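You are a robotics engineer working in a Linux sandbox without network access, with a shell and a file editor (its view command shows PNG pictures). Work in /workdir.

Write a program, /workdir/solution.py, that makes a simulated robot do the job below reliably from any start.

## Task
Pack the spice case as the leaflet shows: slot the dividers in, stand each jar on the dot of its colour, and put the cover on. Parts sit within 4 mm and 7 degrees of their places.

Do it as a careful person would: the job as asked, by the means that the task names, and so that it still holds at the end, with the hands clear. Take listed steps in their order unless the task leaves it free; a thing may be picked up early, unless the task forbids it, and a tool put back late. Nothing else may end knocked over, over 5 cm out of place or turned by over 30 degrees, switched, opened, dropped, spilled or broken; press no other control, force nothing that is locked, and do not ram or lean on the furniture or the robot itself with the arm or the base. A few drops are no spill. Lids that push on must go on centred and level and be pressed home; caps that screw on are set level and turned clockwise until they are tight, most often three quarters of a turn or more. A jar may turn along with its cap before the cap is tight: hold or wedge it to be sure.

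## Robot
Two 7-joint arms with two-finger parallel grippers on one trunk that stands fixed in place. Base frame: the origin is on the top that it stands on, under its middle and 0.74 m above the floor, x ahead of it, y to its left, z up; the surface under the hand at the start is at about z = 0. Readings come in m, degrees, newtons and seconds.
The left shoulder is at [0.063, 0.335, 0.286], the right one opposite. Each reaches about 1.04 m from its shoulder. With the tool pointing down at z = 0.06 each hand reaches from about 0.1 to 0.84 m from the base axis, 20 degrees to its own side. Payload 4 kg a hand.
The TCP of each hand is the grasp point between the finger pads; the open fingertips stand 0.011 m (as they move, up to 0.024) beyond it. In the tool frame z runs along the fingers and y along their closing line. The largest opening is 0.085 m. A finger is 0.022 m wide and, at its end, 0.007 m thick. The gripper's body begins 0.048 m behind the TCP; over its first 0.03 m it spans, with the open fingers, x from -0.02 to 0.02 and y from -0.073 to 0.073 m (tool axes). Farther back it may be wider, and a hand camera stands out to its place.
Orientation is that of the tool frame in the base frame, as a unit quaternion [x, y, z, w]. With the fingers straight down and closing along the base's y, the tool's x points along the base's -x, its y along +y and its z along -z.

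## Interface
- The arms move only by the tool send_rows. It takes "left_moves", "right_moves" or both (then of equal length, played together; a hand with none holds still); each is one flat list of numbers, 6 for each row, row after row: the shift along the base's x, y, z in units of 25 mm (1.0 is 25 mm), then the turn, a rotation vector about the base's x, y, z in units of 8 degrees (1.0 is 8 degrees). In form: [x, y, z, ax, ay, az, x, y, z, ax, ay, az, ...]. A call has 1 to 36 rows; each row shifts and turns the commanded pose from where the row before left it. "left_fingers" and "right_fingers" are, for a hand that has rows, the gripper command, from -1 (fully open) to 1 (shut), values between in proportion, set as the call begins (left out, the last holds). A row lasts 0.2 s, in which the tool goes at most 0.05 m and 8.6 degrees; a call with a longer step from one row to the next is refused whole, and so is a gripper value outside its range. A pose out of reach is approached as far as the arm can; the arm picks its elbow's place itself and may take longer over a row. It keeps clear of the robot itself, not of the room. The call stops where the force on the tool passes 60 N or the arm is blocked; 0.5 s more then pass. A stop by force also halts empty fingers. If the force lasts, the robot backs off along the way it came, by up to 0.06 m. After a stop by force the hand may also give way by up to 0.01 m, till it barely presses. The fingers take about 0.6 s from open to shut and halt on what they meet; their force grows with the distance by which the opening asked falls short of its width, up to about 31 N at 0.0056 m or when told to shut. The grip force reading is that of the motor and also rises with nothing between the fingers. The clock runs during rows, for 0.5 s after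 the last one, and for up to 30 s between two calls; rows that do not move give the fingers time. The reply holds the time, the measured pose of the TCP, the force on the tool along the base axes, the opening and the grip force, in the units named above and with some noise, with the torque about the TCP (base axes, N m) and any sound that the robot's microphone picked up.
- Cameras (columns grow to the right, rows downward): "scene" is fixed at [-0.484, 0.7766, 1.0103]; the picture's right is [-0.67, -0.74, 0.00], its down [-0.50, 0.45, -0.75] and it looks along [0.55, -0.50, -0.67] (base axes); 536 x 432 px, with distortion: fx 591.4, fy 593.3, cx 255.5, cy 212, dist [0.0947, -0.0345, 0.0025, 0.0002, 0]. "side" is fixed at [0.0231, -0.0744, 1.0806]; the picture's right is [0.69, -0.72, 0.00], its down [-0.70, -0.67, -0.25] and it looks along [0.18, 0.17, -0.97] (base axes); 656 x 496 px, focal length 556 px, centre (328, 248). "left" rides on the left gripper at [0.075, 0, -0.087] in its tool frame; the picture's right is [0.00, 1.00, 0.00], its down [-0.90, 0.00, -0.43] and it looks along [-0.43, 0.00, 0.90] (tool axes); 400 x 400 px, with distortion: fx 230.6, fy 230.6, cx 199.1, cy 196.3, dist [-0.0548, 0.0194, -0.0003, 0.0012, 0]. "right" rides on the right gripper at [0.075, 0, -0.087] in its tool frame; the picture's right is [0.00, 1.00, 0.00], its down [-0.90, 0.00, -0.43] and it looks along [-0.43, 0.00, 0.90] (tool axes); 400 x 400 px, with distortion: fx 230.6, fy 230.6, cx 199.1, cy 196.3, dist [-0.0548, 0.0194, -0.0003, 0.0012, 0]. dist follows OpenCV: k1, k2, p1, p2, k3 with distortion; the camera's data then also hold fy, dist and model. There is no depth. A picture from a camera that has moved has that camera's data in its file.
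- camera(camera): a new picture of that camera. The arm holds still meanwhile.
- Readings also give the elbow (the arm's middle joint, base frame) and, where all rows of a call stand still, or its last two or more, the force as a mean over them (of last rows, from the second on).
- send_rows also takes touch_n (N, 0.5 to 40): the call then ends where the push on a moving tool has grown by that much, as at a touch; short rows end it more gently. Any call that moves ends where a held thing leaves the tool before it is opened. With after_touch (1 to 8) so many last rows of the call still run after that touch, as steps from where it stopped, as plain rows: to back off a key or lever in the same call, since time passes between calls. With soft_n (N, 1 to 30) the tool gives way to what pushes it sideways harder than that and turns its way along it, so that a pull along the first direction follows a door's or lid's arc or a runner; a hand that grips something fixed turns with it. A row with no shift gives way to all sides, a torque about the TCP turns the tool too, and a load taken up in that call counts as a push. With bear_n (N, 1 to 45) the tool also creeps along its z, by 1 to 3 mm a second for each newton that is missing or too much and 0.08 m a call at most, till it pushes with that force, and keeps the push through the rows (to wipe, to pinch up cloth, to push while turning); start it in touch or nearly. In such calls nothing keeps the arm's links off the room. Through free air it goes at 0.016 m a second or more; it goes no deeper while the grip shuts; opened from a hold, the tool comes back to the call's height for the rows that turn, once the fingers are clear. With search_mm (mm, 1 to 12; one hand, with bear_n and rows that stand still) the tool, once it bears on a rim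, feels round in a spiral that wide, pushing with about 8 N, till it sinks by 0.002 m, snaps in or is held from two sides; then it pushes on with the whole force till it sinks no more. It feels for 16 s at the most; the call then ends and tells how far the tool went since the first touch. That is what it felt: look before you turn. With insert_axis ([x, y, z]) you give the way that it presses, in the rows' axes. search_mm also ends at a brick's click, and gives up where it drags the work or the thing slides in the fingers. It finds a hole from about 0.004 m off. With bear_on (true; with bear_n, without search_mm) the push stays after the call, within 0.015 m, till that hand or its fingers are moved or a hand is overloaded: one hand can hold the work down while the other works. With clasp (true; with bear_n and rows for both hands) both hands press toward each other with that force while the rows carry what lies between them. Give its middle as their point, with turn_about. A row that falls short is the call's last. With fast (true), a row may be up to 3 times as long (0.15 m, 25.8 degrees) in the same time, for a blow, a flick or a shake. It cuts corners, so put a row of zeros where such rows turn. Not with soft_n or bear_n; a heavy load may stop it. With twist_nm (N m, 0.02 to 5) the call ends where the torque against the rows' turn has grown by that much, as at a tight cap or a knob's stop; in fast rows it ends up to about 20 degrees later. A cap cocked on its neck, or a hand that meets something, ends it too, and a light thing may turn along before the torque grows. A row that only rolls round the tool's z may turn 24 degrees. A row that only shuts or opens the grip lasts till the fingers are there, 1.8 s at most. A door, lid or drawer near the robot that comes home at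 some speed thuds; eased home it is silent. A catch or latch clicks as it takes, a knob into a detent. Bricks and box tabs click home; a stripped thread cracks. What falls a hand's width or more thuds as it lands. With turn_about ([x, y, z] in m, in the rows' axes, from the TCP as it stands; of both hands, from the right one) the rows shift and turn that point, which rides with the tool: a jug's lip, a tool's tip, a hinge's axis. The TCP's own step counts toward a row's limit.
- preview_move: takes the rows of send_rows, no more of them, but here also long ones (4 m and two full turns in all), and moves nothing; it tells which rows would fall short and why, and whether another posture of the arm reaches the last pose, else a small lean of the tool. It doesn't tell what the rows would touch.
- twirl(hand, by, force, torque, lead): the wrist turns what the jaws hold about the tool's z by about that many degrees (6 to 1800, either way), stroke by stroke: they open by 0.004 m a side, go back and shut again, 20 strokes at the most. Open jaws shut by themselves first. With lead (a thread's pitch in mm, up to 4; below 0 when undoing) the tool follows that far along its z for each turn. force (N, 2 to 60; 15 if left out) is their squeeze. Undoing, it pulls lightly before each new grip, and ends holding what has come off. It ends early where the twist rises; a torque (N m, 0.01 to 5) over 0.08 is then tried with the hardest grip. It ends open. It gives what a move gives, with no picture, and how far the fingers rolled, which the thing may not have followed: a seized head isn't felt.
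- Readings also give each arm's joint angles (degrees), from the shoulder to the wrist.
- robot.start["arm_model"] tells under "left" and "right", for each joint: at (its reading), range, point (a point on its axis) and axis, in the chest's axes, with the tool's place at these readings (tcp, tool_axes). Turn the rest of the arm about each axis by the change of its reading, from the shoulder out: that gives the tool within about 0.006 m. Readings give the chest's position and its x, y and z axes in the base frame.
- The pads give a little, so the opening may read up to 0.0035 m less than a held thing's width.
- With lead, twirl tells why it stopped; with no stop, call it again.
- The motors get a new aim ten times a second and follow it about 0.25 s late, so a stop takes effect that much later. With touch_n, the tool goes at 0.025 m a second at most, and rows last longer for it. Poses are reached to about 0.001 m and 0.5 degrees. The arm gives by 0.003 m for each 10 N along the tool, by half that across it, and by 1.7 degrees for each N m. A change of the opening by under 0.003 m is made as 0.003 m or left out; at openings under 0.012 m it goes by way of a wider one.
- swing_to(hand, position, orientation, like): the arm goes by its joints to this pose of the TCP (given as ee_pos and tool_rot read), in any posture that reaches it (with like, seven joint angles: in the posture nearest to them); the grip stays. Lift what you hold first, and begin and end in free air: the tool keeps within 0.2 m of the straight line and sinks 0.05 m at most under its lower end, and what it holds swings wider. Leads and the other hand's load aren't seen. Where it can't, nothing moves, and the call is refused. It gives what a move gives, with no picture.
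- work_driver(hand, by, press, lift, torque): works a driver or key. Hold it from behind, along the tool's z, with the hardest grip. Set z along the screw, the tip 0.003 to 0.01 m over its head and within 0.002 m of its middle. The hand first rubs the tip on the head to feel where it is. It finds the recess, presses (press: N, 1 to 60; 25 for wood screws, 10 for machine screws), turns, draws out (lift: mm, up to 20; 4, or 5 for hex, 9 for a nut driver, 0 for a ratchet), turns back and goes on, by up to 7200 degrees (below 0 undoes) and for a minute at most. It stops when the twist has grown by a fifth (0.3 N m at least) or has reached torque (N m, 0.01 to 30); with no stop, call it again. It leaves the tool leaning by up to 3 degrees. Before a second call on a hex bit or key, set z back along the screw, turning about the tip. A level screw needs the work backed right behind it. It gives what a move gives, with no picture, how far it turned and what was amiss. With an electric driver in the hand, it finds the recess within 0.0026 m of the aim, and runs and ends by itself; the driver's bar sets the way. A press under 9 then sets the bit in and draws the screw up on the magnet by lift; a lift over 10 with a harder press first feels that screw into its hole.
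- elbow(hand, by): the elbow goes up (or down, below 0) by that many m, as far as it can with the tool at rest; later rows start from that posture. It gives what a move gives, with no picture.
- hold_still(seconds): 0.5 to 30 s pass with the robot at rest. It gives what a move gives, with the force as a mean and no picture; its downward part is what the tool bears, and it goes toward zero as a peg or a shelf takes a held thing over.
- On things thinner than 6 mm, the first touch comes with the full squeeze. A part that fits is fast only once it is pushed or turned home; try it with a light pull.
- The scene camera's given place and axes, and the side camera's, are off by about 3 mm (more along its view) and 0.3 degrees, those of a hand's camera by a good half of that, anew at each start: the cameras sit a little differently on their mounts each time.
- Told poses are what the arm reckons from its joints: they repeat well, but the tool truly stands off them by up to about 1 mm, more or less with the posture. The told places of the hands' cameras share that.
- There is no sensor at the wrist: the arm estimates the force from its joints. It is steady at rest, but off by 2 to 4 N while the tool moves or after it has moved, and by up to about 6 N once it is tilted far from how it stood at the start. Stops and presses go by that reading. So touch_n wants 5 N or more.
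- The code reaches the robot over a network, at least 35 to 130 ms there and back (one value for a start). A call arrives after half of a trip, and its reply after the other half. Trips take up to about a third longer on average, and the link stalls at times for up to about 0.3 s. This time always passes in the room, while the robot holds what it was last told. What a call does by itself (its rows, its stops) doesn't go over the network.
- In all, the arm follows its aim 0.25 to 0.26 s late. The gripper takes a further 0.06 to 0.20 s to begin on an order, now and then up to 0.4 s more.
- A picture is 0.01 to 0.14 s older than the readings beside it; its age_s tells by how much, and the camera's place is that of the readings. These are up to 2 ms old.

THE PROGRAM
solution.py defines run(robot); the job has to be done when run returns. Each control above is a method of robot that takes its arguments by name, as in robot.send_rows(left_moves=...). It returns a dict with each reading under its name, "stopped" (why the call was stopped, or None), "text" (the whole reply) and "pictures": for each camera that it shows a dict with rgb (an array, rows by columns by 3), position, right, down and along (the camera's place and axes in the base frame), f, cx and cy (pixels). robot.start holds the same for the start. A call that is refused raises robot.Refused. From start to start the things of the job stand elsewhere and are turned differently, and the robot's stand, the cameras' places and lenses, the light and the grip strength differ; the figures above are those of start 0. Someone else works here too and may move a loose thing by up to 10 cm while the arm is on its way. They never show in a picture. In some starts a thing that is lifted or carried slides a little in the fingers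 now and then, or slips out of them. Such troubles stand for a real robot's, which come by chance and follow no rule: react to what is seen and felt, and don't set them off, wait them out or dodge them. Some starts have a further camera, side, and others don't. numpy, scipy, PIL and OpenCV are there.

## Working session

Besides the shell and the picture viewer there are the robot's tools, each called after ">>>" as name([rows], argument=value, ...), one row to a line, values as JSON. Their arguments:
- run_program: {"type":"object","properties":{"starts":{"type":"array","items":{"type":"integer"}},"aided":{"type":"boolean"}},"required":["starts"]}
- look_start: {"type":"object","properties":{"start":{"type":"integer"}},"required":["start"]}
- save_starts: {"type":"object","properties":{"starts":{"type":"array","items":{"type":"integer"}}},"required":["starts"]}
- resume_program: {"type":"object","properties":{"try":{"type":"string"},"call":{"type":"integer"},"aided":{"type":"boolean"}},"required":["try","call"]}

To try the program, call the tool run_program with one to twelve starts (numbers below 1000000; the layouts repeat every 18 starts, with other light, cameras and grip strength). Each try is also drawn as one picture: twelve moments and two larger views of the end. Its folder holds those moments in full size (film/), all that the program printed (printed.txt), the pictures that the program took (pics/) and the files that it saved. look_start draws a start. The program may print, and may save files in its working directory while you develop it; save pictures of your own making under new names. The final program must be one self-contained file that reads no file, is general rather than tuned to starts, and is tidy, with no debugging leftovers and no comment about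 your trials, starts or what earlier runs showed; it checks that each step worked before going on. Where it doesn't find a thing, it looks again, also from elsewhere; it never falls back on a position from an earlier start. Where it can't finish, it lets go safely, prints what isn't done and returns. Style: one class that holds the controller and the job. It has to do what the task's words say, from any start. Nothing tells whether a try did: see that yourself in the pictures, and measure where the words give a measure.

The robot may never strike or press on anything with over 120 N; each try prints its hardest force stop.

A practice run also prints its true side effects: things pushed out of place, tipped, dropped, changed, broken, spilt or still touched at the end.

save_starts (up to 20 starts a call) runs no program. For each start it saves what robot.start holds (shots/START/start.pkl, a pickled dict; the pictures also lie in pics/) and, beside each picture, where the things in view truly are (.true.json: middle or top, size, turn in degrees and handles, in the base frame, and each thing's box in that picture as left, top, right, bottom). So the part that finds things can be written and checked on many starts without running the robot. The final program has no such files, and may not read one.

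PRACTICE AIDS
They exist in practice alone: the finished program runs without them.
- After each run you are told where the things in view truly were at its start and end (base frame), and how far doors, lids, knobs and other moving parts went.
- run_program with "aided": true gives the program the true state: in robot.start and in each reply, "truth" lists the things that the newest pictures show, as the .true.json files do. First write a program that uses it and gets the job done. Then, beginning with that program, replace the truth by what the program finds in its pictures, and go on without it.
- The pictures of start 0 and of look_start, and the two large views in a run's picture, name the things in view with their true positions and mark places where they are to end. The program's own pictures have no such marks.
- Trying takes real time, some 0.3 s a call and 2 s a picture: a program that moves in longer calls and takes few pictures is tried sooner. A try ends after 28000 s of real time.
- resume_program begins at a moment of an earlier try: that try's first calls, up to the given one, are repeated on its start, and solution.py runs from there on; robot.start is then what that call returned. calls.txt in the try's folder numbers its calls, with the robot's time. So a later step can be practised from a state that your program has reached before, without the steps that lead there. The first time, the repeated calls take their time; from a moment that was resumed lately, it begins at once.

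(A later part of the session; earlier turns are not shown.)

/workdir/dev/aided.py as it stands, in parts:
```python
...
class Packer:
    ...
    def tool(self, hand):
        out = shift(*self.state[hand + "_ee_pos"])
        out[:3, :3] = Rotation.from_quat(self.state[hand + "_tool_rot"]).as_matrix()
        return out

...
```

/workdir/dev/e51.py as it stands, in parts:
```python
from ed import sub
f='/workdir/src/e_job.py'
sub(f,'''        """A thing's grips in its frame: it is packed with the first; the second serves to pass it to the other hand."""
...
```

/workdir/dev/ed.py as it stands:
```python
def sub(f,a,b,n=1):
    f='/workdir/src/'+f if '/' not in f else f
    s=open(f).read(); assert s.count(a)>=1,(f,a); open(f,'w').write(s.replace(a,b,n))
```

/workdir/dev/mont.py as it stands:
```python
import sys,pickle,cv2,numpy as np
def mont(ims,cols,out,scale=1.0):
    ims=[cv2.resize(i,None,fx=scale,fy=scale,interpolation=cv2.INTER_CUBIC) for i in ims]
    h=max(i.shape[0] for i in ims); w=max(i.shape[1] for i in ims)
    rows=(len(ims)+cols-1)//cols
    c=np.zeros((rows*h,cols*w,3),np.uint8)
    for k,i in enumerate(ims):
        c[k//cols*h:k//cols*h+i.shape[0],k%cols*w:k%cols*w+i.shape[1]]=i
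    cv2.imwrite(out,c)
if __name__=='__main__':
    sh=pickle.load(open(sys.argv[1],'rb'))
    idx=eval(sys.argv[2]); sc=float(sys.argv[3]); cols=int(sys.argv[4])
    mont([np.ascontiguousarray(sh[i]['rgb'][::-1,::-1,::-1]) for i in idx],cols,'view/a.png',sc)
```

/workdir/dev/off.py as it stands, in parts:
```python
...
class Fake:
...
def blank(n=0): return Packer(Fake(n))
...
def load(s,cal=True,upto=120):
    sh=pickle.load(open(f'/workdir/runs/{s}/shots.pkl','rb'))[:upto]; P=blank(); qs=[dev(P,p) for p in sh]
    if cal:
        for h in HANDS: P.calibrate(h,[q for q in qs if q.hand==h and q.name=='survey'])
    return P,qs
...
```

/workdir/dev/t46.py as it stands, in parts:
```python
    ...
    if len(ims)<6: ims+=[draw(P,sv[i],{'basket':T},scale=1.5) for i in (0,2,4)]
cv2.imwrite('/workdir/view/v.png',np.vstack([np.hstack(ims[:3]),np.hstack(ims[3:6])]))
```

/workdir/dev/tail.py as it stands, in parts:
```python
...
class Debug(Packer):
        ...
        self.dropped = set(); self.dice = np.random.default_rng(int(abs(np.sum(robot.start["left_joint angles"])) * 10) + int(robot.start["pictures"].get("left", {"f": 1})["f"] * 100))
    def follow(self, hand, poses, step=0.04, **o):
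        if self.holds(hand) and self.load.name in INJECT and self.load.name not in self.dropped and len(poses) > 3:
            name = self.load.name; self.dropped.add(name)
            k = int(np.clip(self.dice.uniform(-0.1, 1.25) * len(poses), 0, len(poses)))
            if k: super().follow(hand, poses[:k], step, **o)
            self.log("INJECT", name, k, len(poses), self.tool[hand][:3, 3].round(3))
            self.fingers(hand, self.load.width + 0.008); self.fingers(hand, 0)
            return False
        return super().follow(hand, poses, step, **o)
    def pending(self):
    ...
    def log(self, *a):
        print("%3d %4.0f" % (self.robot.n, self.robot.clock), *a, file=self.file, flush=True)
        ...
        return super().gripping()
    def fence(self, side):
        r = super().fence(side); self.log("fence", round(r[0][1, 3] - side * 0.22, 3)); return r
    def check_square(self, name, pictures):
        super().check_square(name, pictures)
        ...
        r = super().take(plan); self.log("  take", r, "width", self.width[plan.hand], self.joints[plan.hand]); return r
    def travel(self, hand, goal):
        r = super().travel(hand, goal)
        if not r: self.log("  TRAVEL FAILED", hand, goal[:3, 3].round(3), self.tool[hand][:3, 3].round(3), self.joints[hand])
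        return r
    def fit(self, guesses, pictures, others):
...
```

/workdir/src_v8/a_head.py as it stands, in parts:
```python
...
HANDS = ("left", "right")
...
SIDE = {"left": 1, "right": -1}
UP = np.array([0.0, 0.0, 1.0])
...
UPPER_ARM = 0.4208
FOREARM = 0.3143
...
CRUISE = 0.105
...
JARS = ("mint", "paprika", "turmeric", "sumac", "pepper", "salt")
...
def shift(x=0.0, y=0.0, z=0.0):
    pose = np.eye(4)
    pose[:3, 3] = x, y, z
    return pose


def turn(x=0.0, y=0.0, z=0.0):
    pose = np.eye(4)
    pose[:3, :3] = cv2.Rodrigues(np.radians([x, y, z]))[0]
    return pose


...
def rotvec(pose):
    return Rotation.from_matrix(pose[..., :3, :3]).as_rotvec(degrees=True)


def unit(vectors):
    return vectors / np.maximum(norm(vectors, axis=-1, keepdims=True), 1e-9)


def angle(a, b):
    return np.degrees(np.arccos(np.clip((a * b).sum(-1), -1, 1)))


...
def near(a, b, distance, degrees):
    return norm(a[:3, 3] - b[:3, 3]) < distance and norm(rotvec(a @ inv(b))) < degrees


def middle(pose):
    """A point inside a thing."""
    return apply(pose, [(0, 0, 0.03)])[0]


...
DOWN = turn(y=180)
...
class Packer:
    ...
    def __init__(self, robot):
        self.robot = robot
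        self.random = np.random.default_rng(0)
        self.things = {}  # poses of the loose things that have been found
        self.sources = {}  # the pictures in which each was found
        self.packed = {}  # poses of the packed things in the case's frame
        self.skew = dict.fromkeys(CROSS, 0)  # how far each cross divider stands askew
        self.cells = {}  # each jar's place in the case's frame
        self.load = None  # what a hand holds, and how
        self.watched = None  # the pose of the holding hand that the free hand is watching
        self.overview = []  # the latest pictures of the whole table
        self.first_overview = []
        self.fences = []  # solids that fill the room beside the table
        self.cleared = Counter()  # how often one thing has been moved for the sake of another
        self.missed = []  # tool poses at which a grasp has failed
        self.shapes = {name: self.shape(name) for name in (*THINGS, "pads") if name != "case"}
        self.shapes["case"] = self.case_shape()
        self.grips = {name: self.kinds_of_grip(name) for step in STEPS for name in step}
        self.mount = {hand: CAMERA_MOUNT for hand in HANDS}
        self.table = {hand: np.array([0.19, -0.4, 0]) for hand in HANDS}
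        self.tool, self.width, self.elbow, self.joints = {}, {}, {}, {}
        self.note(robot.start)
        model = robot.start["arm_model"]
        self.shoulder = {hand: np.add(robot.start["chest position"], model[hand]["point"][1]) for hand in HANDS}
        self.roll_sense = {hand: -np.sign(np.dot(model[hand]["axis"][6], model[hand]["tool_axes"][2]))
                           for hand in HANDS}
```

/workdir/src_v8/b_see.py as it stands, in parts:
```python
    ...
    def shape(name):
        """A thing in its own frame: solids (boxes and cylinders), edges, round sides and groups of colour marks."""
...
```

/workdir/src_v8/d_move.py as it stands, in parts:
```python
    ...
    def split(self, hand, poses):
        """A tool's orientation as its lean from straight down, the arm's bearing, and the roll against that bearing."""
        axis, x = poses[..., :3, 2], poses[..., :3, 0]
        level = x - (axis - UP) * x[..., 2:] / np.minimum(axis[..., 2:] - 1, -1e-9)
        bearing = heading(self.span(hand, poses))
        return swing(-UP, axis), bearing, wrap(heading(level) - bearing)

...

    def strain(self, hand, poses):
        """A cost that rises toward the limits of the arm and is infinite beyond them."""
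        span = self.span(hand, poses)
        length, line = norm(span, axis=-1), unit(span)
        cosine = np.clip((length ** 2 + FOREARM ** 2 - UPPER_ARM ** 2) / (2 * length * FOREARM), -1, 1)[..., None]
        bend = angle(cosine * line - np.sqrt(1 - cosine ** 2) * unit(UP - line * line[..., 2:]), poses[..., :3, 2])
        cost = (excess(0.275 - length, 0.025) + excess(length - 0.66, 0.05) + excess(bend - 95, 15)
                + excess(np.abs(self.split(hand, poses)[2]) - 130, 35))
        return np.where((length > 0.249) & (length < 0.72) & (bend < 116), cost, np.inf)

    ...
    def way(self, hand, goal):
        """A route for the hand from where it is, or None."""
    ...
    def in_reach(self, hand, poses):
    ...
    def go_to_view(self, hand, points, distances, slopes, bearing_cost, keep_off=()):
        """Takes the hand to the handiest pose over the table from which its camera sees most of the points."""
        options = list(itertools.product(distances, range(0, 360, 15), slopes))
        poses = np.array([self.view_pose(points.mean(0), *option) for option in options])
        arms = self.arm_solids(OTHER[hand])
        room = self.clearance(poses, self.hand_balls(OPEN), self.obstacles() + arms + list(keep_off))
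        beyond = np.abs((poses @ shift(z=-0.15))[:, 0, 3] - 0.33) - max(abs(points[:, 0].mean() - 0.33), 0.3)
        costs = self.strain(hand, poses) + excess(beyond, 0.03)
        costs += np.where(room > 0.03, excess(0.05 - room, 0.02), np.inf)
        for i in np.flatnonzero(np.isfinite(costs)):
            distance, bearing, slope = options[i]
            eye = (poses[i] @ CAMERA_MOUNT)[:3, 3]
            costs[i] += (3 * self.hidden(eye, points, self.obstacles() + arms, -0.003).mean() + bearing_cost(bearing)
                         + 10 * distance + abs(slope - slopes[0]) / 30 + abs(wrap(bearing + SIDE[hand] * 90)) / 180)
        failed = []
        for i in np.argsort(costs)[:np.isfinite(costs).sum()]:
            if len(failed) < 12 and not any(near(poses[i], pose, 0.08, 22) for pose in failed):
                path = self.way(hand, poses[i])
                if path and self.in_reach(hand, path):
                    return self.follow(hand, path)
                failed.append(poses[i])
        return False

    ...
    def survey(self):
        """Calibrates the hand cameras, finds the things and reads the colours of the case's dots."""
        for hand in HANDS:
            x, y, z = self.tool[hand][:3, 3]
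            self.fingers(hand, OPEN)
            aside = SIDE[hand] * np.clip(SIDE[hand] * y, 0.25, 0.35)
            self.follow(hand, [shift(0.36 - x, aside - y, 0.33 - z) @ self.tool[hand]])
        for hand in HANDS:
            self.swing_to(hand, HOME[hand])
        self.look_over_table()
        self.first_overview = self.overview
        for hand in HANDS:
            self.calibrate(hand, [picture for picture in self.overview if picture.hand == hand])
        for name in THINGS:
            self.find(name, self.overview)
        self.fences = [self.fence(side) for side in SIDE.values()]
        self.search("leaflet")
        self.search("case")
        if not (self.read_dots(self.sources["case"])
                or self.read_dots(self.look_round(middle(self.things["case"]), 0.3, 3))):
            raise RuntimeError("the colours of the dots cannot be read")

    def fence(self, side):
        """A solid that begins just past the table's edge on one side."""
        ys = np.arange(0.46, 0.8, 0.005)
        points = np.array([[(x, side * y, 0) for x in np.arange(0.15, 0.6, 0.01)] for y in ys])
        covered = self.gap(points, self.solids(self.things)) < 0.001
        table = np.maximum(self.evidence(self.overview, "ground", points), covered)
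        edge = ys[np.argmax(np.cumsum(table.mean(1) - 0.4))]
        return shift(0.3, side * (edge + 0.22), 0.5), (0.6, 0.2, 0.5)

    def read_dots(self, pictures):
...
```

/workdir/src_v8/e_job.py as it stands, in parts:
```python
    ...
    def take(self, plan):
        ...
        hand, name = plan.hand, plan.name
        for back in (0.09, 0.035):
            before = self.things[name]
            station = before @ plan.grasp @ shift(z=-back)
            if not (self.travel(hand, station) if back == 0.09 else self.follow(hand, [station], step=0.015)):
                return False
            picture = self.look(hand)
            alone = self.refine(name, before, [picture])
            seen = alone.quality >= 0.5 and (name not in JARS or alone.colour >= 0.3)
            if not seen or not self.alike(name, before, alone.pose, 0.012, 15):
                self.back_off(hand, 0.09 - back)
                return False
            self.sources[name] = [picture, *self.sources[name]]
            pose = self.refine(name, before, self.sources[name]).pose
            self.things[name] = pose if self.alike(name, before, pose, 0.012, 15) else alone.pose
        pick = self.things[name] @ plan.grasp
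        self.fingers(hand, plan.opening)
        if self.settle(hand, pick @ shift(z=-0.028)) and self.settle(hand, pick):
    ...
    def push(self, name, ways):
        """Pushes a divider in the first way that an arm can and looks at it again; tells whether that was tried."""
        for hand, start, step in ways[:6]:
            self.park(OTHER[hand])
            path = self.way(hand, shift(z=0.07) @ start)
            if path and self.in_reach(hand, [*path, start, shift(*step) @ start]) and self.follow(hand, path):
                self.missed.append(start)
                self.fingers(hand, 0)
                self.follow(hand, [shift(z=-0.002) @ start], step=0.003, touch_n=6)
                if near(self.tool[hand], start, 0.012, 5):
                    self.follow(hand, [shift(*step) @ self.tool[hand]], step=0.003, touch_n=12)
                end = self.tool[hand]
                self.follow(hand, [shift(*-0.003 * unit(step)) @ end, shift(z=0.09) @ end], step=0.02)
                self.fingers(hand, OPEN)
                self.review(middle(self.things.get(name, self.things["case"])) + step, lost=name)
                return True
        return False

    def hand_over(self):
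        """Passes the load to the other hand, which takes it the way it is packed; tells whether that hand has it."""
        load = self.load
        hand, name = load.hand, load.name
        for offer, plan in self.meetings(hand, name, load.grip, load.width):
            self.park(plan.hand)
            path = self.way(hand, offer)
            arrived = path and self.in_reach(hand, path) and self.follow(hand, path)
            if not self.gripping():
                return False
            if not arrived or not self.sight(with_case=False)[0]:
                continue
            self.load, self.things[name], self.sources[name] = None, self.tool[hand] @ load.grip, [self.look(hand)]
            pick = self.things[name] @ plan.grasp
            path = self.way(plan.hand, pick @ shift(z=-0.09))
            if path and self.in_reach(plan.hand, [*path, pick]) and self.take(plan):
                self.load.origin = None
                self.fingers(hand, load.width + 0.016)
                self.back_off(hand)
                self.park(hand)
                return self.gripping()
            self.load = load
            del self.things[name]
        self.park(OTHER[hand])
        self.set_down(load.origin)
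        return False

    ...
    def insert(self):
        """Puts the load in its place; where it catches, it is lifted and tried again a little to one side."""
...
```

```bash
cd /workdir && python - <<'EOF'
import cv2,glob,numpy as np
fs=sorted(glob.glob('runs/032_start205/film/*.png'))
ims=[cv2.imread(f) for f in fs]; print(ims[0].shape)
t=[]
for f,im in zip(fs,ims):
    h,w=im.shape[:2]
    c=cv2.resize(im[0:int(h*0.42),int(w*0.55):int(w*0.95)],None,fx=1.5,fy=1.5,interpolation=cv2.INTER_CUBIC)
    cv2.putText(c,f.split('/')[-1][:-4],(3,c.shape[0]-6),0,0.5,(255,255,255),1); 
    for x in range(0,c.shape[1],40): cv2.line(c,(x,0),(x,6),(0,255,0),1)
    t.append(c)
cv2.imwrite('view/v.png',np.vstack([np.hstack(t[i:i+4]) for i in (0,4,8)]))
EOF
```

```text
(400, 640, 3)
```

View /workdir/view/v.png

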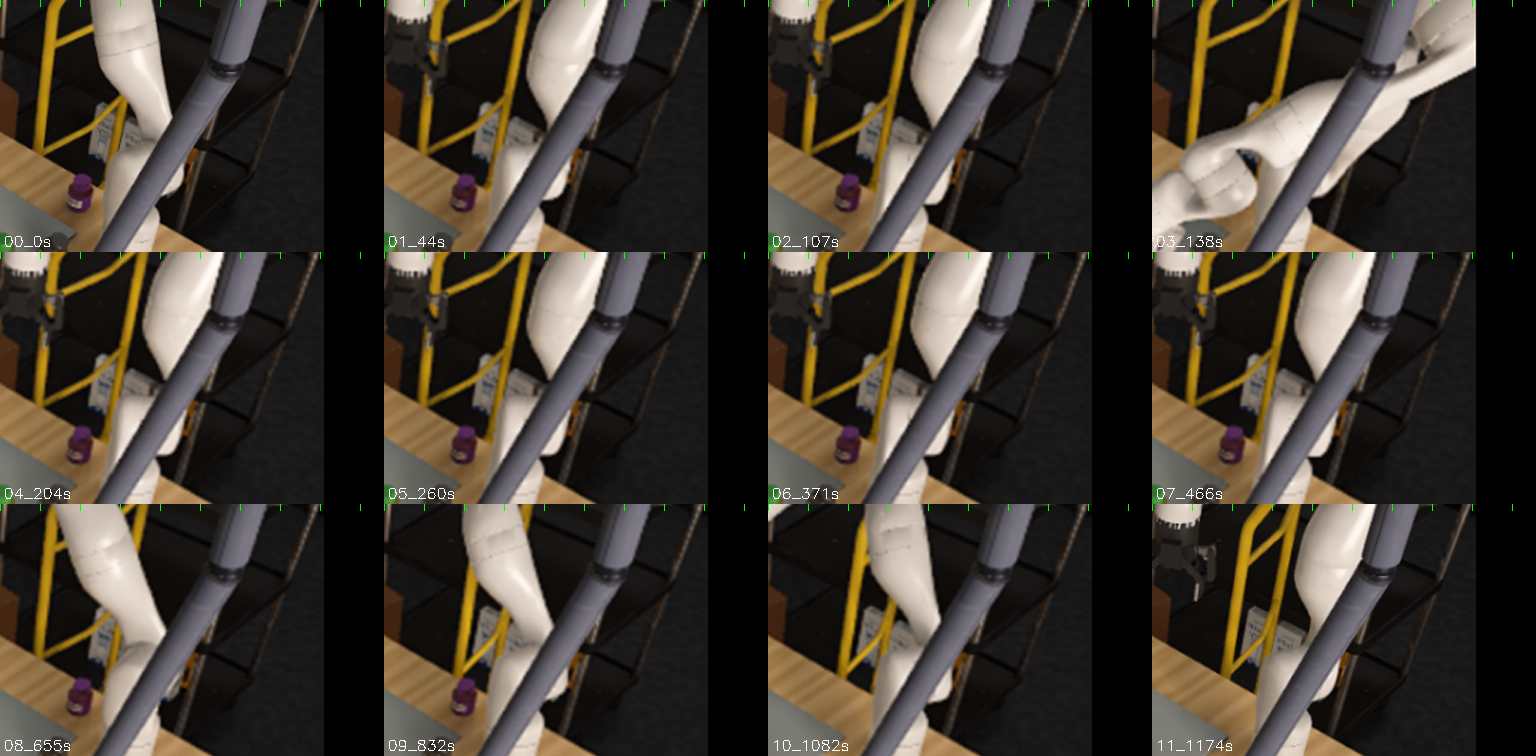

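```bash
cd /workdir/dev && cat > t52.py <<'EOF'
from off import *
sh=pickle.load(open('/workdir/runs/032_start205/shots.pkl','rb'))
for i,p in enumerate(sh):
    s=p['state']
    if 660<s['clock']<850 or s['right_elbow'][1]<-0.6:
        print(i,p['call'],round(s['clock']),p['name'][:22],p['hand'],'elbow',np.round(s['right_elbow'],2),'tcp',np.round(s['right_ee_pos'],2),np.round(s['right_joint angles']).astype(int),np.round(s['right_force']))
EOF
OMP_NUM_THREADS=1 timeout 200 python t52.py | cut -c1-170; sed -n '/^394/,/^428/p' ../runs/032_start205/log.txt | cut -c1-150;  sed -n 393,429p ../runs/032_start205/calls.txt | awk '{printf "%s:%s:%s ", $1,$2,$4}'
```

```text
95 350 674 insert/aim/review left elbow [ 0.05 -0.33  0.71] tcp [ 0.35 -0.36  0.3 ] [-40   0 -34 108   0  72 -54] [-0.  1.  2.]
96 352 678 insert/aim/review left elbow [ 0.05 -0.33  0.71] tcp [ 0.35 -0.36  0.3 ] [-40   0 -34 108   0  72 -54] [-0.  1.  2.]
97 354 680 insert/aim/review left elbow [ 0.05 -0.33  0.71] tcp [ 0.35 -0.36  0.3 ] [-40   0 -34 108   0  72 -54] [0. 1. 2.]
98 356 684 insert/aim/review left elbow [ 0.05 -0.33  0.71] tcp [ 0.35 -0.36  0.3 ] [-40   0 -34 108   0  72 -54] [-0.  1.  2.]
99 358 686 insert/aim/review left elbow [ 0.05 -0.33  0.71] tcp [ 0.35 -0.36  0.3 ] [-40   0 -34 108   0  72 -54] [0. 1. 2.]
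100 361 690 insert/aim/review right elbow [ 0.01 -0.29  0.7 ] tcp [ 0.28 -0.27  0.32] [-42  -8 -29 113 -20  83 -58] [1. 1. 1.]
101 363 694 insert/aim/review right elbow [ 0.32 -0.36  0.61] tcp [ 0.49 -0.21  0.32] [ -4  39 -52  64  31 108   4] [-1. -1.  1.]
102 365 697 insert/aim/review right elbow [ 0.23 -0.29  0.67] tcp [ 0.25 -0.08  0.32] [ 15  26 -69  91  26  98   4] [ 0. -1.  0.]
103 367 699 insert/aim/review right elbow [ 0.21 -0.56  0.6 ] tcp [ 0.26 -0.31  0.32] [ -54   41 -138  122   39  104   45] [0. 1. 2.]
104 369 703 insert/aim/review right elbow [ 0.3  -0.47  0.6 ] tcp [ 0.51 -0.39  0.32] [-28  42 -60  64  38 110   8] [-1.  0.  2.]
105 374 712 insert/aim/review/look right elbow [ 0.14 -0.38  0.7 ] tcp [ 0.36 -0.11  0.26] [ -26   14  -56  110   -6   54 -116] [-0.  0.  2.]
106 377 715 insert/aim/review/look right elbow [ 0.35 -0.36  0.59] tcp [ 0.42 -0.07  0.26] [ -3  45 -63  74  22  90 -70] [-1. -0.  1.]
107 380 722 insert/aim/review/look right elbow [ 0.39 -0.35  0.54] tcp [ 0.3  -0.07  0.26] [   0   53 -114  116   64   98   72] [ 1. -0.  1.]
108 383 753 take right elbow [ 0.37 -0.51  0.51] tcp [ 0.38 -0.2   0.14] [-29  58 -93 119  62  77   0] [-1.  1.  2.]
109 385 756 take right elbow [ 0.39 -0.5   0.48] tcp [ 0.38 -0.2   0.08] [-26  63 -86 123  70  73  -4] [0. 0. 3.]
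110 397 774 hand_over right elbow [ 0.41 -0.55  0.34] tcp [ 0.4 -0.   0.2] [ -30   83 -104  120   79   48   17] [0. 0. 0.]
111 398 774 hand_over right elbow [ 0.41 -0.55  0.34] tcp [ 0.4 -0.   0.2] [ -30   83 -104  120   79   48   17] [0. 0. 0.]
112 401 778 hand_over/take left elbow [ 0.41 -0.55  0.34] tcp [ 0.4 -0.   0.2] [ -30   83 -104  120   79   48   17] [0. 0. 0.]
113 403 780 hand_over/take left elbow [ 0.41 -0.55  0.34] tcp [ 0.4 -0.   0.2] [ -30   83 -104  120   79   48   17] [-0.  0.  0.]
114 409 787 hand_over right elbow [ 0.36 -0.63  0.32] tcp [ 0.3 -0.1  0.2] [ -43   86 -109  126   52   57    9] [1. 3. 0.]
115 410 787 hand_over right elbow [ 0.36 -0.63  0.32] tcp [ 0.3 -0.1  0.2] [ -43   86 -109  126   52   57    9] [1. 3. 0.]
116 413 790 hand_over/take left elbow [ 0.36 -0.63  0.32] tcp [ 0.3 -0.1  0.2] [ -43   86 -109  126   52   57    9] [1. 3. 0.]
117 415 792 hand_over/take left elbow [ 0.36 -0.63  0.32] tcp [ 0.3 -0.1  0.2] [ -43   86 -109  126   52   57    9] [1. 3. 0.]
118 432 821 insert/aim left elbow [ 0.33 -0.43  0.6 ] tcp [ 0.44 -0.12  0.22] [-18  43 -29  90 -29  76 -54] [0. 2. 2.]
119 433 821 insert/aim right elbow [ 0.33 -0.43  0.6 ] tcp [ 0.44 -0.12  0.22] [-18  43 -29  90 -29  76 -54] [0. 2. 2.]
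120 438 830 insert/lower left elbow [ 0.33 -0.43  0.6 ] tcp [ 0.44 -0.12  0.22] [-19  43 -29  90 -29  76 -54] [0. 2. 2.]
121 439 830 insert/lower right elbow [ 0.33 -0.43  0.6 ] tcp [ 0.44 -0.12  0.22] [-19  43 -29  90 -29  76 -54] [0. 2. 2.]
122 443 835 insert left elbow [ 0.33 -0.43  0.6 ] tcp [ 0.44 -0.12  0.22] [-19  43 -29  90 -29  76 -54] [0. 1. 2.]
123 444 835 insert right elbow [ 0.33 -0.43  0.6 ] tcp [ 0.44 -0.12  0.22] [-19  43 -29  90 -29  76 -54] [0. 1. 2.]
394  769 HANDOVER turmeric
397  774     fit turmeric [110] q 0.74 n 232 d [-0.1 -0.   0.4 -0.1  0.1 -0.1] (0.394 0.019 0.203 t44 y120) err [-0.7  0.6  0.8] tilt 44 yaw +0.0
401  778     refine turmeric [112] q 0.58 c 0.31 n 136 (0.394 0.019 0.203 t44 y118) err [-1.1  0.6  1.2] tilt 44 yaw +0.0
401  778     refine turmeric [112, 111] q 0.68 c 0.55 n 368 (0.394 0.018 0.203 t44 y120) err [-0.8  0.5  0.9] tilt 44 yaw +0.0
403  780     refine turmeric [113] q 0.67 c 0.27 n 178 (0.394 0.018 0.203 t44 y118) err [-1.   0.2  0.6] tilt 44 yaw +0.0
405  782   take False width 0.0852 [25.9, -9.6, 9.7, 134.8, -56.0, 33.6, 19.3]
409  787     fit turmeric [114] q 0.68 n 232 d [-0.2  0.  -0.   0.1 -0.3 -0. ] (0.297 -0.080 0.203 t44 y80) err [-0.5 -0.2  0.2] tilt 44 yaw +0.0
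413  790     refine turmeric [116] q 0.60 c 0.58 n 136 (0.298 -0.079 0.204 t44 y80) err [0.6 0.3 0.8] tilt 44 yaw +0.0
413  790     refine turmeric [116, 115] q 0.65 c 0.71 n 366 (0.297 -0.080 0.203 t44 y80) err [ 0.2 -0.6  0. ] tilt 44 yaw +0.0
415  792     refine turmeric [117] q 0.62 c 0.52 n 177 (0.297 -0.079 0.203 t44 y80) err [ 0.3 -0.5  0.1] tilt 44 yaw +0.0
415  792     refine turmeric [117, 116, 115] q 0.65 c 0.74 n 543 (0.297 -0.080 0.203 t44 y80) err [ 0.3 -0.5  0.1] tilt 44 yaw +0.0
423  803   take True width 0.0355 [21.9, 17.0, -11.4, 121.8, -63.5, 42.0, 4.6]
428  816   swing right [-84.6, 17.2, -95.0, 107.5, 17.5, 74.7, -75.3] [-27.7, -0.5, -21.1, 108.4, -0.3, 72.1, -53.6]
393:767.0:send_rows 394:769.0:send_rows 395:771.7:preview_move 396:774.5:send_rows 397:774.5:camera 398:774.7:camera 399:774.8:preview_move 400:777.6:send_rows 401:777.7:camera 402:779.7:send_rows 403:779.7:camera 404:781.3:send_rows 405:782.0:send_rows 406:784.9:send_rows 407:784.9:preview_move 408:786.7:send_rows 409:786.9:camera 410:787.0:camera 411:787.2:preview_move 412:790.1:send_rows 413:790.2:camera 414:792.1:send_rows 415:792.3:camera 416:794.0:send_rows 417:795.2:send_rows 418:796.1:send_rows 419:797.1:send_rows 420:799.0:send_rows 421:800.0:send_rows 422:801.0:send_rows 423:802.6:send_rows 424:803.6:send_rows 425:805.3:send_rows 426:806.3:send_rows 427:811.5:send_rows 428:816.1:swing_to 429:818.5:send_rows 
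```

```bash
cd /workdir/dev && cat > t53.py <<'EOF'
import pickle,glob,numpy as np,re,os,collections
rows=[]
for d in sorted(glob.glob('/workdir/runs/0[123]*')):
    if not os.path.exists(d+'/shots.pkl') or not os.path.exists(d+'/log.txt'): continue
    f=[float(x) for x in re.findall(r'fence (-?[\d.]+)',open(d+'/log.txt').read())]
    try: sh=pickle.load(open(d+'/shots.pkl','rb'))
    except Exception: continue
    for p in sh:
        s=p['state']
        for h,sg in (('left',1),('right',-1)):
            rows.append((os.path.basename(d),p['call'],p['name'],p['hand'],h,sg*s[h+'_elbow'][1],s[h+'_elbow'][2],s[h+'_elbow'][0],abs(f[0 if sg>0 else 1]) if len(f)>1 else np.nan,s[h+'_ee_pos'],s[h+'_tool_rot'],s[h+'_joint angles']))
pickle.dump(rows,open('/workdir/dev/elbows.pkl','wb'))
print(len(rows),len({r[0] for r in rows}))
print('fences',collections.Counter((r[4],r[8]) for r in {(r[0],r[4]):r for r in rows}.values()).most_common(30))
g=collections.defaultdict(list)
for r in rows:
    ph=r[2].split('/'); ph='hand_over' if 'hand_over' in ph else ph[-1] if ph else ''
    g[(r[4],ph)].append((r[5],r[6]))
for k,v in sorted(g.items()):
    v=np.array(v); o=v[v[:,0]>0.52]
    print(k,len(v),'out p50 %.2f p90 %.2f p99 %.2f max %.2f'%tuple(np.percentile(v[:,0],[50,90,99,100])),'n>.52',len(o),'n>.58',(v[:,0]>.58).sum(),'z of those',np.percentile(o[:,1],[0,50,100]).round(2) if len(o) else '')
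EOF
timeout 560 python t53.py
```

```text
19384 70
fences [(('left', nan), 31), (('right', nan), 31), (('left', 0.705), 10), (('left', 0.795), 10), (('right', 0.65), 9), (('right', 0.555), 7), (('right', 0.655), 6), (('right', 0.46), 5), (('right', 0.55), 4), (('right', 0.605), 3), (('right', 0.5), 3), (('left', 0.76), 3), (('left', 0.51), 2), (('left', 0.53), 2), (('left', 0.505), 2), (('left', 0.62), 2), (('left', 0.56), 2), (('right', 0.505), 2), (('left', 0.645), 1), (('left', 0.665), 1), (('left', 0.57), 1), (('left', 0.77), 1), (('left', 0.765), 1), (('left', 0.72), 1)]
('left', 'aim') 1307 out p50 0.29 p90 0.38 p99 0.48 max 0.53 n>.52 2 n>.58 0 z of those [0.65 0.65 0.65]
('left', 'hand_over') 624 out p50 0.34 p90 0.44 p99 0.58 max 0.59 n>.52 15 n>.58 3 z of those [0.5  0.55 0.57]
('left', 'insert') 924 out p50 0.29 p90 0.38 p99 0.49 max 0.53 n>.52 2 n>.58 0 z of those [0.65 0.65 0.65]
('left', 'look_round') 859 out p50 0.34 p90 0.36 p99 0.45 max 0.51 n>.52 0 n>.58 0 z of those 
('left', 'lower') 1542 out p50 0.24 p90 0.37 p99 0.47 max 0.53 n>.52 2 n>.58 0 z of those [0.65 0.65 0.65]
('left', 'review') 2407 out p50 0.34 p90 0.35 p99 0.39 max 0.48 n>.52 0 n>.58 0 z of those 
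('left', 'set_down') 42 out p50 0.34 p90 0.34 p99 0.35 max 0.35 n>.52 0 n>.58 0 z of those 
('left', 'survey') 625 out p50 0.34 p90 0.36 p99 0.40 max 0.44 n>.52 0 n>.58 0 z of those 
('left', 'take') 1362 out p50 0.34 p90 0.35 p99 0.50 max 0.58 n>.52 9 n>.58 1 z of those [0.62 0.64 0.66]
('right', 'aim') 1307 out p50 0.26 p90 0.42 p99 0.49 max 0.56 n>.52 8 n>.58 0 z of those [0.59 0.6  0.63]
('right', 'hand_over') 624 out p50 0.35 p90 0.51 p99 0.63 max 0.74 n>.52 55 n>.58 22 z of those [0.32 0.49 0.6 ]
('right', 'insert') 924 out p50 0.27 p90 0.38 p99 0.48 max 0.56 n>.52 6 n>.58 0 z of those [0.59 0.61 0.63]
('right', 'look_round') 859 out p50 0.34 p90 0.36 p99 0.48 max 0.55 n>.52 2 n>.58 0 z of those [0.61 0.63 0.65]
('right', 'lower') 1542 out p50 0.27 p90 0.37 p99 0.47 max 0.56 n>.52 8 n>.58 0 z of those [0.59 0.6  0.63]
('right', 'review') 2407 out p50 0.34 p90 0.36 p99 0.56 max 0.56 n>.52 27 n>.58 0 z of those [0.6  0.6  0.61]
('right', 'set_down') 42 out p50 0.29 p90 0.33 p99 0.41 max 0.45 n>.52 0 n>.58 0 z of those 
('right', 'survey') 625 out p50 0.34 p90 0.35 p99 0.47 max 0.56 n>.52 5 n>.58 0 z of those [0.6  0.6  0.61]
('right', 'take') 1362 out p50 0.34 p90 0.40 p99 0.48 max 0.53 n>.52 1 n>.58 0 z of those [0.64 0.64 0.64]
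```

```bash
cd /workdir/dev && grep -n "follow(hand, path)\|fences\|self.fence" ../src/*.py && cat > e52.py <<'EOF'
from ed import sub
sub('a_head.py','''        self.fences = []  # solids that fill the room beside the table
''','''        self.edge = dict.fromkeys(HANDS, 0.5)  # how far the table reaches on each side
        self.fences = []  # solids that fill the room beside the table
''')
sub('d_move.py','''    def strain(self, hand, poses):
''','''    def highest_elbow(self, hand, poses):
        """From the shoulder to the elbow when that is as high as it goes."""
        span = self.span(hand, poses)
        length, line = norm(span, axis=-1, keepdims=True), unit(span)
        cosine = np.clip((length ** 2 + UPPER_ARM ** 2 - FOREARM ** 2) / (2 * length * UPPER_ARM), -1, 1)
        return UPPER_ARM * (cosine * line + np.sqrt(1 - cosine ** 2) * unit(UP - line * line[..., 2:]))

    def strain(self, hand, poses):
''')
sub('d_move.py','''        length, line = norm(span, axis=-1), unit(span)
        cosine = np.clip((length ** 2 + FOREARM ** 2 - UPPER_ARM ** 2) / (2 * length * FOREARM), -1, 1)[..., None]
        bend = angle(cosine * line - np.sqrt(1 - cosine ** 2) * unit(UP - line * line[..., 2:]), poses[..., :3, 2])
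''','''        length, bend = norm(span, axis=-1), angle(unit(span - self.highest_elbow(hand, poses)), poses[..., :3, 2])
''')
sub('d_move.py','''    def travel(self, hand, goal):
        path = self.way(hand, goal)
        return bool(path) and self.follow(hand, path) and near(self.tool[hand], goal, 0.015, 6)
''','''    def tuck(self, hand):
        """Brings an elbow that has drifted out toward the room back up; returns its distance from the table's edge."""
        _, inward, up = self.shoulder[hand] + self.highest_elbow(hand, self.tool[hand]) - self.elbow[hand]
        if self.edge[hand] - SIDE[hand] * self.elbow[hand][1] < 0.12 and SIDE[hand] * inward < -0.05:
            self.note(self.robot.elbow(hand=hand, by=float(np.clip(up, 0.01, 0.2))))
        return self.edge[hand] - SIDE[hand] * self.elbow[hand][1]

    def drive(self, hand, path):
        """Follows a route in stages so short that the elbow stays over the table; tells whether nothing stopped it."""
        while path:
            count = max(int(self.tuck(hand) / 0.02), 3)
            if not self.follow(hand, path[:count]):
                return False
            path = path[count:]
        return True

    def travel(self, hand, goal):
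        path = self.way(hand, goal)
        return bool(path) and self.drive(hand, path) and near(self.tool[hand], goal, 0.015, 6)
''')
sub('d_move.py','''                    return self.follow(hand, path)
''','''                    return self.drive(hand, path)
''')
sub('d_move.py','''        self.fences = [self.fence(side) for side in SIDE.values()]
''','''        self.edge = {hand: self.table_edge(SIDE[hand]) for hand in HANDS}
        self.fences = [(shift(0.3, SIDE[hand] * (self.edge[hand] + 0.22), 0.5), (0.6, 0.2, 0.5)) for hand in HANDS]
''')
sub('d_move.py','''    def fence(self, side):
        """A solid that begins just past the table's edge on one side."""
''','''    def table_edge(self, side):
        """How far the table reaches on one side."""
''')
sub('d_move.py','''        edge = ys[np.argmax(np.cumsum(table.mean(1) - 0.4))]
        return shift(0.3, side * (edge + 0.22), 0.5), (0.6, 0.2, 0.5)
''','''        return ys[np.argmax(np.cumsum(table.mean(1) - 0.4))]
''')
sub('e_job.py','''shift(*step) @ start]) and self.follow(hand, path):''','''shift(*step) @ start]) and self.drive(hand, path):''')
sub('e_job.py','''self.in_reach(hand, path) and self.follow(hand, path)''','''self.in_reach(hand, path) and self.drive(hand, path)''')
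sub('e_job.py','''            seen = alone.quality >= 0.5 and (name not in JARS or alone.colour >= 0.3)
''','''            offered = middle(before)[2] > CRUISE
            seen = alone.quality >= 0.5 and (name not in JARS or offered or alone.colour >= 0.3)
''')
t='/workdir/dev/tail.py'
sub(t,'''    def fence(self, side):
        r = super().fence(side); self.log("fence", round(r[0][1, 3] - side * 0.22, 3)); return r
''','''    def table_edge(self, side):
        r = super().table_edge(side); self.log("fence", round(side * r, 3)); return r
    def tuck(self, hand):
        n, e, t, c = self.robot.n, self.elbow[hand], self.tool[hand], self.robot.clock; r = super().tuck(hand)
        if self.robot.n > n: self.log("  TUCK", hand, e, "->", self.elbow[hand], "top", self.shoulder[hand] + self.highest_elbow(hand, t), "tool moved %.1f mm %.1f deg, %.1f s" % (1000 * norm((self.tool[hand] - t)[:3, 3]), norm(rotvec(self.tool[hand] @ inv(t))), self.robot.clock - c), np.round(self.joints[hand]))
        return r
    def note(self, reply):
        r = super().note(reply)
        for h in HANDS:
            if hasattr(self, "shoulder") and SIDE[h] * self.elbow[h][1] > self.edge[h] - 0.03: self.log("  OUT", h, self.elbow[h], "edge", self.edge[h], traceback.extract_stack()[-4].name, traceback.extract_stack()[-5].name)
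        return r
''')
EOF
python e52.py && cat > t54.py <<'EOF'
from off import *
P=blank(); old={}; exec(''.join(open(f).read() for f in sorted(glob.glob('/workdir/src_v8/*.py'))),old); Q=old['Packer'](Fake(0))
r=np.random.default_rng(1); poses=np.array([shift(*r.uniform((0,-.6,0),(.7,.6,.4)))@turn(*r.normal(0,40,3))@DOWN for _ in range(5000)])
for h in HANDS:
    a,b=P.strain(h,poses),Q.strain(h,poses); f=np.isfinite(b); print((np.isfinite(a)!=f).sum(),np.abs(a[f]-b[f]).max(),f.sum(),P.strain(h,poses[0]),Q.strain(h,poses[0]))
    print(P.shoulder[h]+P.highest_elbow(h,P.tool[h]),P.elbow[h])
EOF
OMP_NUM_THREADS=1 timeout 100 python t54.py 2>&1 | tail; cd ..; sed -i 's/^INJECT = .*/INJECT = ()/' dev/tail.py; dev/build.sh; awk 'length>120' src/*.py | head; python - <<'EOF'
import pickle
r=pickle.load(open('/workdir/dev/elbows.pkl','rb'))
print(sorted({(x[0],x[4],round(max(y[5] for y in r if y[0]==x[0] and y[4]==x[4] and 'hand_over' in y[2]),2),x[8]) for x in r if 'hand_over' in x[2] and x[5]>0.55}))
EOF
```

```text
../src/a_head.py:176:        self.fences = []  # solids that fill the room beside the table
../src/d_move.py:45:        return solids + self.fences + self.solids(things)
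../src/d_move.py:156:        return bool(path) and self.follow(hand, path) and near(self.tool[hand], goal, 0.015, 6)
../src/d_move.py:215:                    return self.follow(hand, path)
../src/d_move.py:299:        self.fences = [self.fence(side) for side in SIDE.values()]
../src/e_job.py:374:            if path and self.in_reach(hand, [*path, start, shift(*step) @ start]) and self.follow(hand, path):
../src/e_job.py:394:            arrived = path and self.in_reach(hand, path) and self.follow(hand, path)
0 9.769962616701378e-15 2749 0.8566530809203182 0.8566530809203182
[0.22 0.36 0.67] [0.27 0.22 0.63]
0 6.217248937900877e-15 2770 inf inf
[ 0.21 -0.23  0.66] [ 0.24 -0.26  0.66]
1981 solution.py
[('011_start57', 'left', 0.58, nan), ('011_start57', 'left', 0.58, nan), ('011_start57', 'left', 0.58, nan), ('011_start57', 'left', 0.58, nan), ('011_start57', 'left', 0.58, nan), ('011_start57', 'right', 0.74, nan), ('011_start57', 'right', 0.74, nan), ('011_start57', 'right', 0.74, nan), ('011_start57', 'right', 0.74, nan), ('011_start57', 'right', 0.74, nan), ('011_start57', 'right', 0.74, nan), ('011_start57', 'right', 0.74, nan), ('011_start57', 'right', 0.74, nan), ('011_start57', 'right', 0.74, nan), ('011_start57', 'right', 0.74, nan), ('011_start57', 'right', 0.74, nan), ('011_start57', 'right', 0.74, nan), ('011_start57', 'right', 0.74, nan), ('012_start83', 'right', 0.55, nan), ('012_start83', 'right', 0.55, nan), ('012_start83', 'right', 0.55, nan), ('012_start83', 'right', 0.55, nan), ('016_start89', 'left', 0.58, nan), ('016_start89', 'left', 0.58, nan), ('016_start89', 'left', 0.58, nan), ('016_start89', 'left', 0.58, nan), ('017_start101', 'right', 0.63, nan), ('017_start101', 'right', 0.63, nan), ('017_start101', 'right', 0.63, nan), ('017_start101', 'right',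 0.63, nan), ('020_start142', 'right', 0.56, 0.605), ('021_start132', 'right', 0.56, 0.555), ('022_start155', 'right', 0.6, 0.46), ('027_start190', 'right', 0.55, 0.55), ('032_start201', 'left', 0.59, 0.72), ('032_start205', 'right', 0.63, 0.55)]
```

```bash
cd /workdir && python - <<'EOF'
import sys; sys.path.insert(0,'dev')
from ed import sub
sub('d_move.py','_, inward, up = ','_, across, up = ')
sub('d_move.py','SIDE[hand] * inward < -0.05','SIDE[hand] * across < -0.05')
t='/workdir/dev/tail.py'
sub(t,'''    def follow(self, hand, poses, step=0.04, **o):
        if self.holds''','''    def drive(self, hand, poses):
        if self.holds''')
sub(t,'if k: super().follow(hand, poses[:k], step, **o)','if k: super().drive(hand, poses[:k])')
sub(t,'return super().follow(hand, poses, step, **o)','return super().drive(hand, poses)')
EOF
sed -i 's/^INJECT = .*/INJECT = ("turmeric", "salt", "pepper")/' dev/tail.py; dev/build.sh
```

```text
1981 solution.py
```

>>> run_program(starts=[205,155,57,101], aided=true)

```text
start 205: the program ran to its end; ended at 1015 s after 611 calls; force stops 0; side effects: none; picture: runs/033_start205/film.png
truly, at the start (base frame, m): spice case middle [0.371, 0.054, 0.025], turned 86.0 degrees; long divider middle [0.305, 0.315, 0.031], turned -95.0 degrees; cross divider middle [0.242, 0.389, 0.031], turned -95.0 degrees; cross divider middle [0.23, 0.254, 0.031], turned -95.0 degrees; turmeric jar middle [0.417, -0.157, 0.044], turned 91.0 degrees; paprika jar middle [0.196, -0.04, 0.035], turned 170.0 degrees; mint jar middle [0.253, -0.226, 0.044], turned -22.0 degrees; salt jar middle [0.557, -0.443, 0.035], turned 73.0 degrees; pepper jar middle [0.188, -0.304, 0.04], turned 107.0 degrees; sumac jar middle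 [0.258, -0.475, 0.035], turned 77.0 degrees; spice case cover middle [0.453, 0.328, 0.047], turned 170.0 degrees; spice case leaflet middle [0.605, 0.02, 0.133], turned -90.0 degrees; divider board middle [0.34, 0.312, 0.013], turned -95.0 degrees; jar board middle [0.345, -0.27, 0.005], turned -90.0 degrees
truly, at the end (base frame, m): spice case middle [0.376, 0.053, 0.025], turned 86.0 degrees; long divider middle [0.377, 0.053, 0.026], turned -93.0 degrees; cross divider middle [0.375, 0.025, 0.026], turned 174.0 degrees; cross divider middle [0.378, 0.081, 0.026], turned -4.0 degrees; turmeric jar middle [0.345, -0.003, 0.039], turned 87.0 degrees; paprika jar middle [0.348, 0.054, 0.039], turned 167.0 degrees; mint jar middle [0.351, 0.111, 0.039], turned 20.0 degrees; salt jar middle [0.401, -0.007, 0.039], turned 130.0 degrees; pepper jar middle [0.405, 0.051, 0.039], turned 68.0 degrees; sumac jar middle [0.41, 0.108, 0.039], turned 164.0 degrees; spice case cover middle [0.376, 0.052, 0.065], turned 87.0 degrees; divider board middle [0.338, 0.312, 0.013], turned -95.0 degrees; jar board middle [0.345, -0.27, 0.005], turned -90.0 degrees; teal t-shirt middle [0.364, 0.604, 0.04], its own corners (two of the hem, then the upper outer ends) [[0.424, 0.63, 0.005], [0.373, 0.583, 0.005], [0.257, 0.616, 0.005], [0.339, 0.644, 0.005]], the middle of its top edge [0.348, 0.623, 0.083], 17% lying open; clothes basket middle [0.345, 0.592, 0.045], turned -90.0 degrees
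The case is packed.

start 155: the program ran to its end; ended at 964 s after 563 calls; force stops 0; side effects: none; picture: runs/033_start155/film.png
truly, at the start (base frame, m): spice case middle [0.297, 0.177, 0.025], turned 7.0 degrees; long divider middle [0.286, 0.408, 0.031], turned -87.0 degrees; cross divider middle [0.212, 0.472, 0.031], turned -87.0 degrees; cross divider middle [0.22, 0.336, 0.031], turned -87.0 degrees; turmeric jar middle [0.399, -0.297, 0.044], turned 102.0 degrees; paprika jar middle [0.477, -0.211, 0.044], turned 8.0 degrees; mint jar middle [0.316, -0.39, 0.035], turned -55.0 degrees; salt jar middle [0.255, -0.06, 0.044], turned 24.0 degrees; pepper jar middle [0.369, -0.043, 0.044], turned -133.0 degrees; sumac jar middle [0.351, 0.04, 0.035], turned 162.0 degrees; spice case cover middle [0.477, 0.451, 0.045], turned 92.0 degrees; jar board middle [0.345, -0.17, 0.005], turned -90.0 degrees; spice case leaflet middle [0.602, 0.111, 0.133], turned -89.0 degrees; divider board middle [0.321, 0.41, 0.013], turned -87.0 degrees; teal t-shirt middle [0.364, 0.704, 0.04], its own corners (two of the hem, then the upper outer ends) [[0.424, 0.73, 0.005], [0.373, 0.683, 0.005], [0.257, 0.716, 0.005], [0.339, 0.744, 0.005]], the middle of its top edge [0.348, 0.723, 0.083], 17% lying open; clothes basket middle [0.345, 0.692, 0.045], turned -90.0 degrees
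truly, at the end (base frame, m): spice case middle [0.297, 0.177, 0.025], turned 7.0 degrees; long divider middle [0.297, 0.177, 0.026], turned -173.0 degrees; cross divider middle [0.326, 0.181, 0.026], turned 97.0 degrees; cross divider middle [0.269, 0.173, 0.026], turned -82.0 degrees; turmeric jar middle [0.236, 0.198, 0.039], turned 116.0 degrees; paprika jar middle [0.292, 0.205, 0.039], turned 61.0 degrees; mint jar middle [0.35, 0.214, 0.039], turned 27.0 degrees; salt jar middle [0.245, 0.141, 0.039], turned 32.0 degrees; pepper jar middle [0.302, 0.147, 0.039], turned -112.0 degrees; sumac jar middle [0.358, 0.156, 0.039], turned 170.0 degrees; spice case cover middle [0.298, 0.176, 0.065], turned 8.0 degrees; divider board middle [0.32, 0.41, 0.013], turned -87.0 degrees; jar board middle [0.345, -0.17, 0.005], turned -90.0 degrees; spice case leaflet middle [0.602, 0.111, 0.133], turned -89.0 degrees; clothes basket middle [0.345, 0.692, 0.045], turned -90.0 degrees; teal t-shirt middle [0.364, 0.704, 0.04], its own corners (two of the hem, then the upper outer ends) [[0.424, 0.73, 0.005], [0.373, 0.683, 0.005], [0.257, 0.716, 0.005], [0.339, 0.744, 0.005]], the middle of its top edge [0.348, 0.723, 0.083], 17% lying open
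The case is packed.

start 57: the program ran to its end; ended at 934 s after 553 calls; force stops 0; side effects: none; picture: runs/033_start57/film.png
truly, at the start (base frame, m): spice case middle [0.335, -0.084, 0.025], turned 166.0 degrees; long divider middle [0.31, 0.21, 0.031], turned -90.0 degrees; cross divider middle [0.24, 0.278, 0.031], turned -90.0 degrees; cross divider middle [0.24, 0.142, 0.031], turned -90.0 degrees; turmeric jar middle [0.291, -0.533, 0.04], turned -35.0 degrees; paprika jar middle [0.269, -0.26, 0.044], turned -86.0 degrees; mint jar middle [0.06, -0.15, 0.035], turned -23.0 degrees; salt jar middle [0.471, -0.452, 0.044], turned -102.0 degrees; pepper jar middle [0.34, -0.286, 0.044], turned 110.0 degrees; sumac jar middle [0.218, -0.382, 0.044], turned -143.0 degrees; spice case cover middle [0.462, 0.28, 0.047], turned 13.0 degrees; spice case leaflet middle [0.605, -0.08, 0.133], turned -90.0 degrees; jar board middle [0.341, -0.377, 0.005], turned -88.0 degrees; divider board middle [0.345, 0.21, 0.013], turned -90.0 degrees
truly, at the end (base frame, m): spice case middle [0.336, -0.083, 0.025], turned 167.0 degrees; long divider middle [0.336, -0.083, 0.026], turned 167.0 degrees; cross divider middle [0.308, -0.077, 0.026], turned -103.0 degrees; cross divider middle [0.364, -0.089, 0.026], turned -103.0 degrees; turmeric jar middle [0.386, -0.125, 0.039], turned 56.0 degrees; paprika jar middle [0.33, -0.11, 0.039], turned -85.0 degrees; mint jar middle [0.274, -0.097, 0.039], turned -96.0 degrees; salt jar middle [0.398, -0.068, 0.039], turned -159.0 degrees; pepper jar middle [0.343, -0.055, 0.039], turned 35.0 degrees; sumac jar middle [0.287, -0.043, 0.039], turned -81.0 degrees; spice case cover middle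 [0.336, -0.084, 0.065], turned -13.0 degrees; jar board middle [0.341, -0.377, 0.005], turned -88.0 degrees; teal t-shirt middle [0.364, 0.504, 0.04], its own corners (two of the hem, then the upper outer ends) [[0.424, 0.53, 0.005], [0.373, 0.483, 0.005], [0.257, 0.516, 0.005], [0.339, 0.544, 0.005]], the middle of its top edge [0.348, 0.523, 0.083], 17% lying open; clothes basket middle [0.345, 0.492, 0.045], turned -90.0 degrees; divider board middle [0.346, 0.21, 0.013], turned -90.0 degrees; spice case leaflet middle [0.605, -0.08, 0.133], turned -90.0 degrees
The case is packed.

start 101: the program ran to its end; ended at 1124 s after 673 calls; force stops 0; side effects: none; picture: runs/033_start101/film.png
truly, at the start (base frame, m): spice case middle [0.297, 0.177, 0.025], turned 7.0 degrees; long divider middle [0.285, 0.408, 0.031], turned -87.0 degrees; cross divider middle [0.212, 0.472, 0.031], turned -87.0 degrees; cross divider middle [0.22, 0.336, 0.031], turned -87.0 degrees; turmeric jar middle [0.399, -0.297, 0.044], turned 102.0 degrees; paprika jar middle [0.477, -0.211, 0.044], turned 8.0 degrees; mint jar middle [0.316, -0.39, 0.035], turned -55.0 degrees; salt jar middle [0.255, -0.06, 0.044], turned 24.0 degrees; pepper jar middle [0.369, -0.043, 0.044], turned -133.0 degrees; sumac jar middle [0.351, 0.04, 0.035], turned 162.0 degrees; spice case cover middle [0.477, 0.451, 0.045], turned 92.0 degrees; spice case leaflet middle [0.601, 0.111, 0.133], turned -89.0 degrees; jar board middle [0.345, -0.17, 0.005], turned -90.0 degrees; divider board middle [0.32, 0.41, 0.013], turned -87.0 degrees; teal t-shirt middle [0.363, 0.704, 0.04], its own corners (two of the hem, then the upper outer ends) [[0.424, 0.73, 0.005], [0.373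, 0.683, 0.005], [0.257, 0.716, 0.005], [0.339, 0.744, 0.005]], the middle of its top edge [0.348, 0.723, 0.083], 17% lying open
truly, at the end (base frame, m): spice case middle [0.295, 0.177, 0.025], turned 7.0 degrees; long divider middle [0.296, 0.178, 0.026], turned -173.0 degrees; cross divider middle [0.324, 0.181, 0.026], turned 97.0 degrees; cross divider middle [0.268, 0.175, 0.026], turned -82.0 degrees; turmeric jar middle [0.235, 0.199, 0.039], turned 162.0 degrees; paprika jar middle [0.292, 0.206, 0.039], turned 60.0 degrees; mint jar middle [0.348, 0.212, 0.039], turned 26.0 degrees; salt jar middle [0.242, 0.143, 0.039], turned 36.0 degrees; pepper jar middle [0.298, 0.15, 0.039], turned -113.0 degrees; sumac jar middle [0.355, 0.156, 0.039], turned 169.0 degrees; spice case cover middle [0.295, 0.176, 0.065], turned 7.0 degrees; divider board middle [0.319, 0.41, 0.013], turned -87.0 degrees; jar board middle [0.345, -0.17, 0.005], turned -90.0 degrees; spice case leaflet middle [0.601, 0.111, 0.133], turned -89.0 degrees; clothes basket middle [0.345, 0.692, 0.045], turned -90.0 degrees; teal t-shirt middle [0.363, 0.704, 0.04], its own corners (two of the hem, then the upper outer ends) [[0.424, 0.73, 0.005], [0.373, 0.683, 0.005], [0.257, 0.716, 0.005], [0.339, 0.744, 0.005]], the middle of its top edge [0.348, 0.723, 0.083], 17% lying open
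The case is packed.
```

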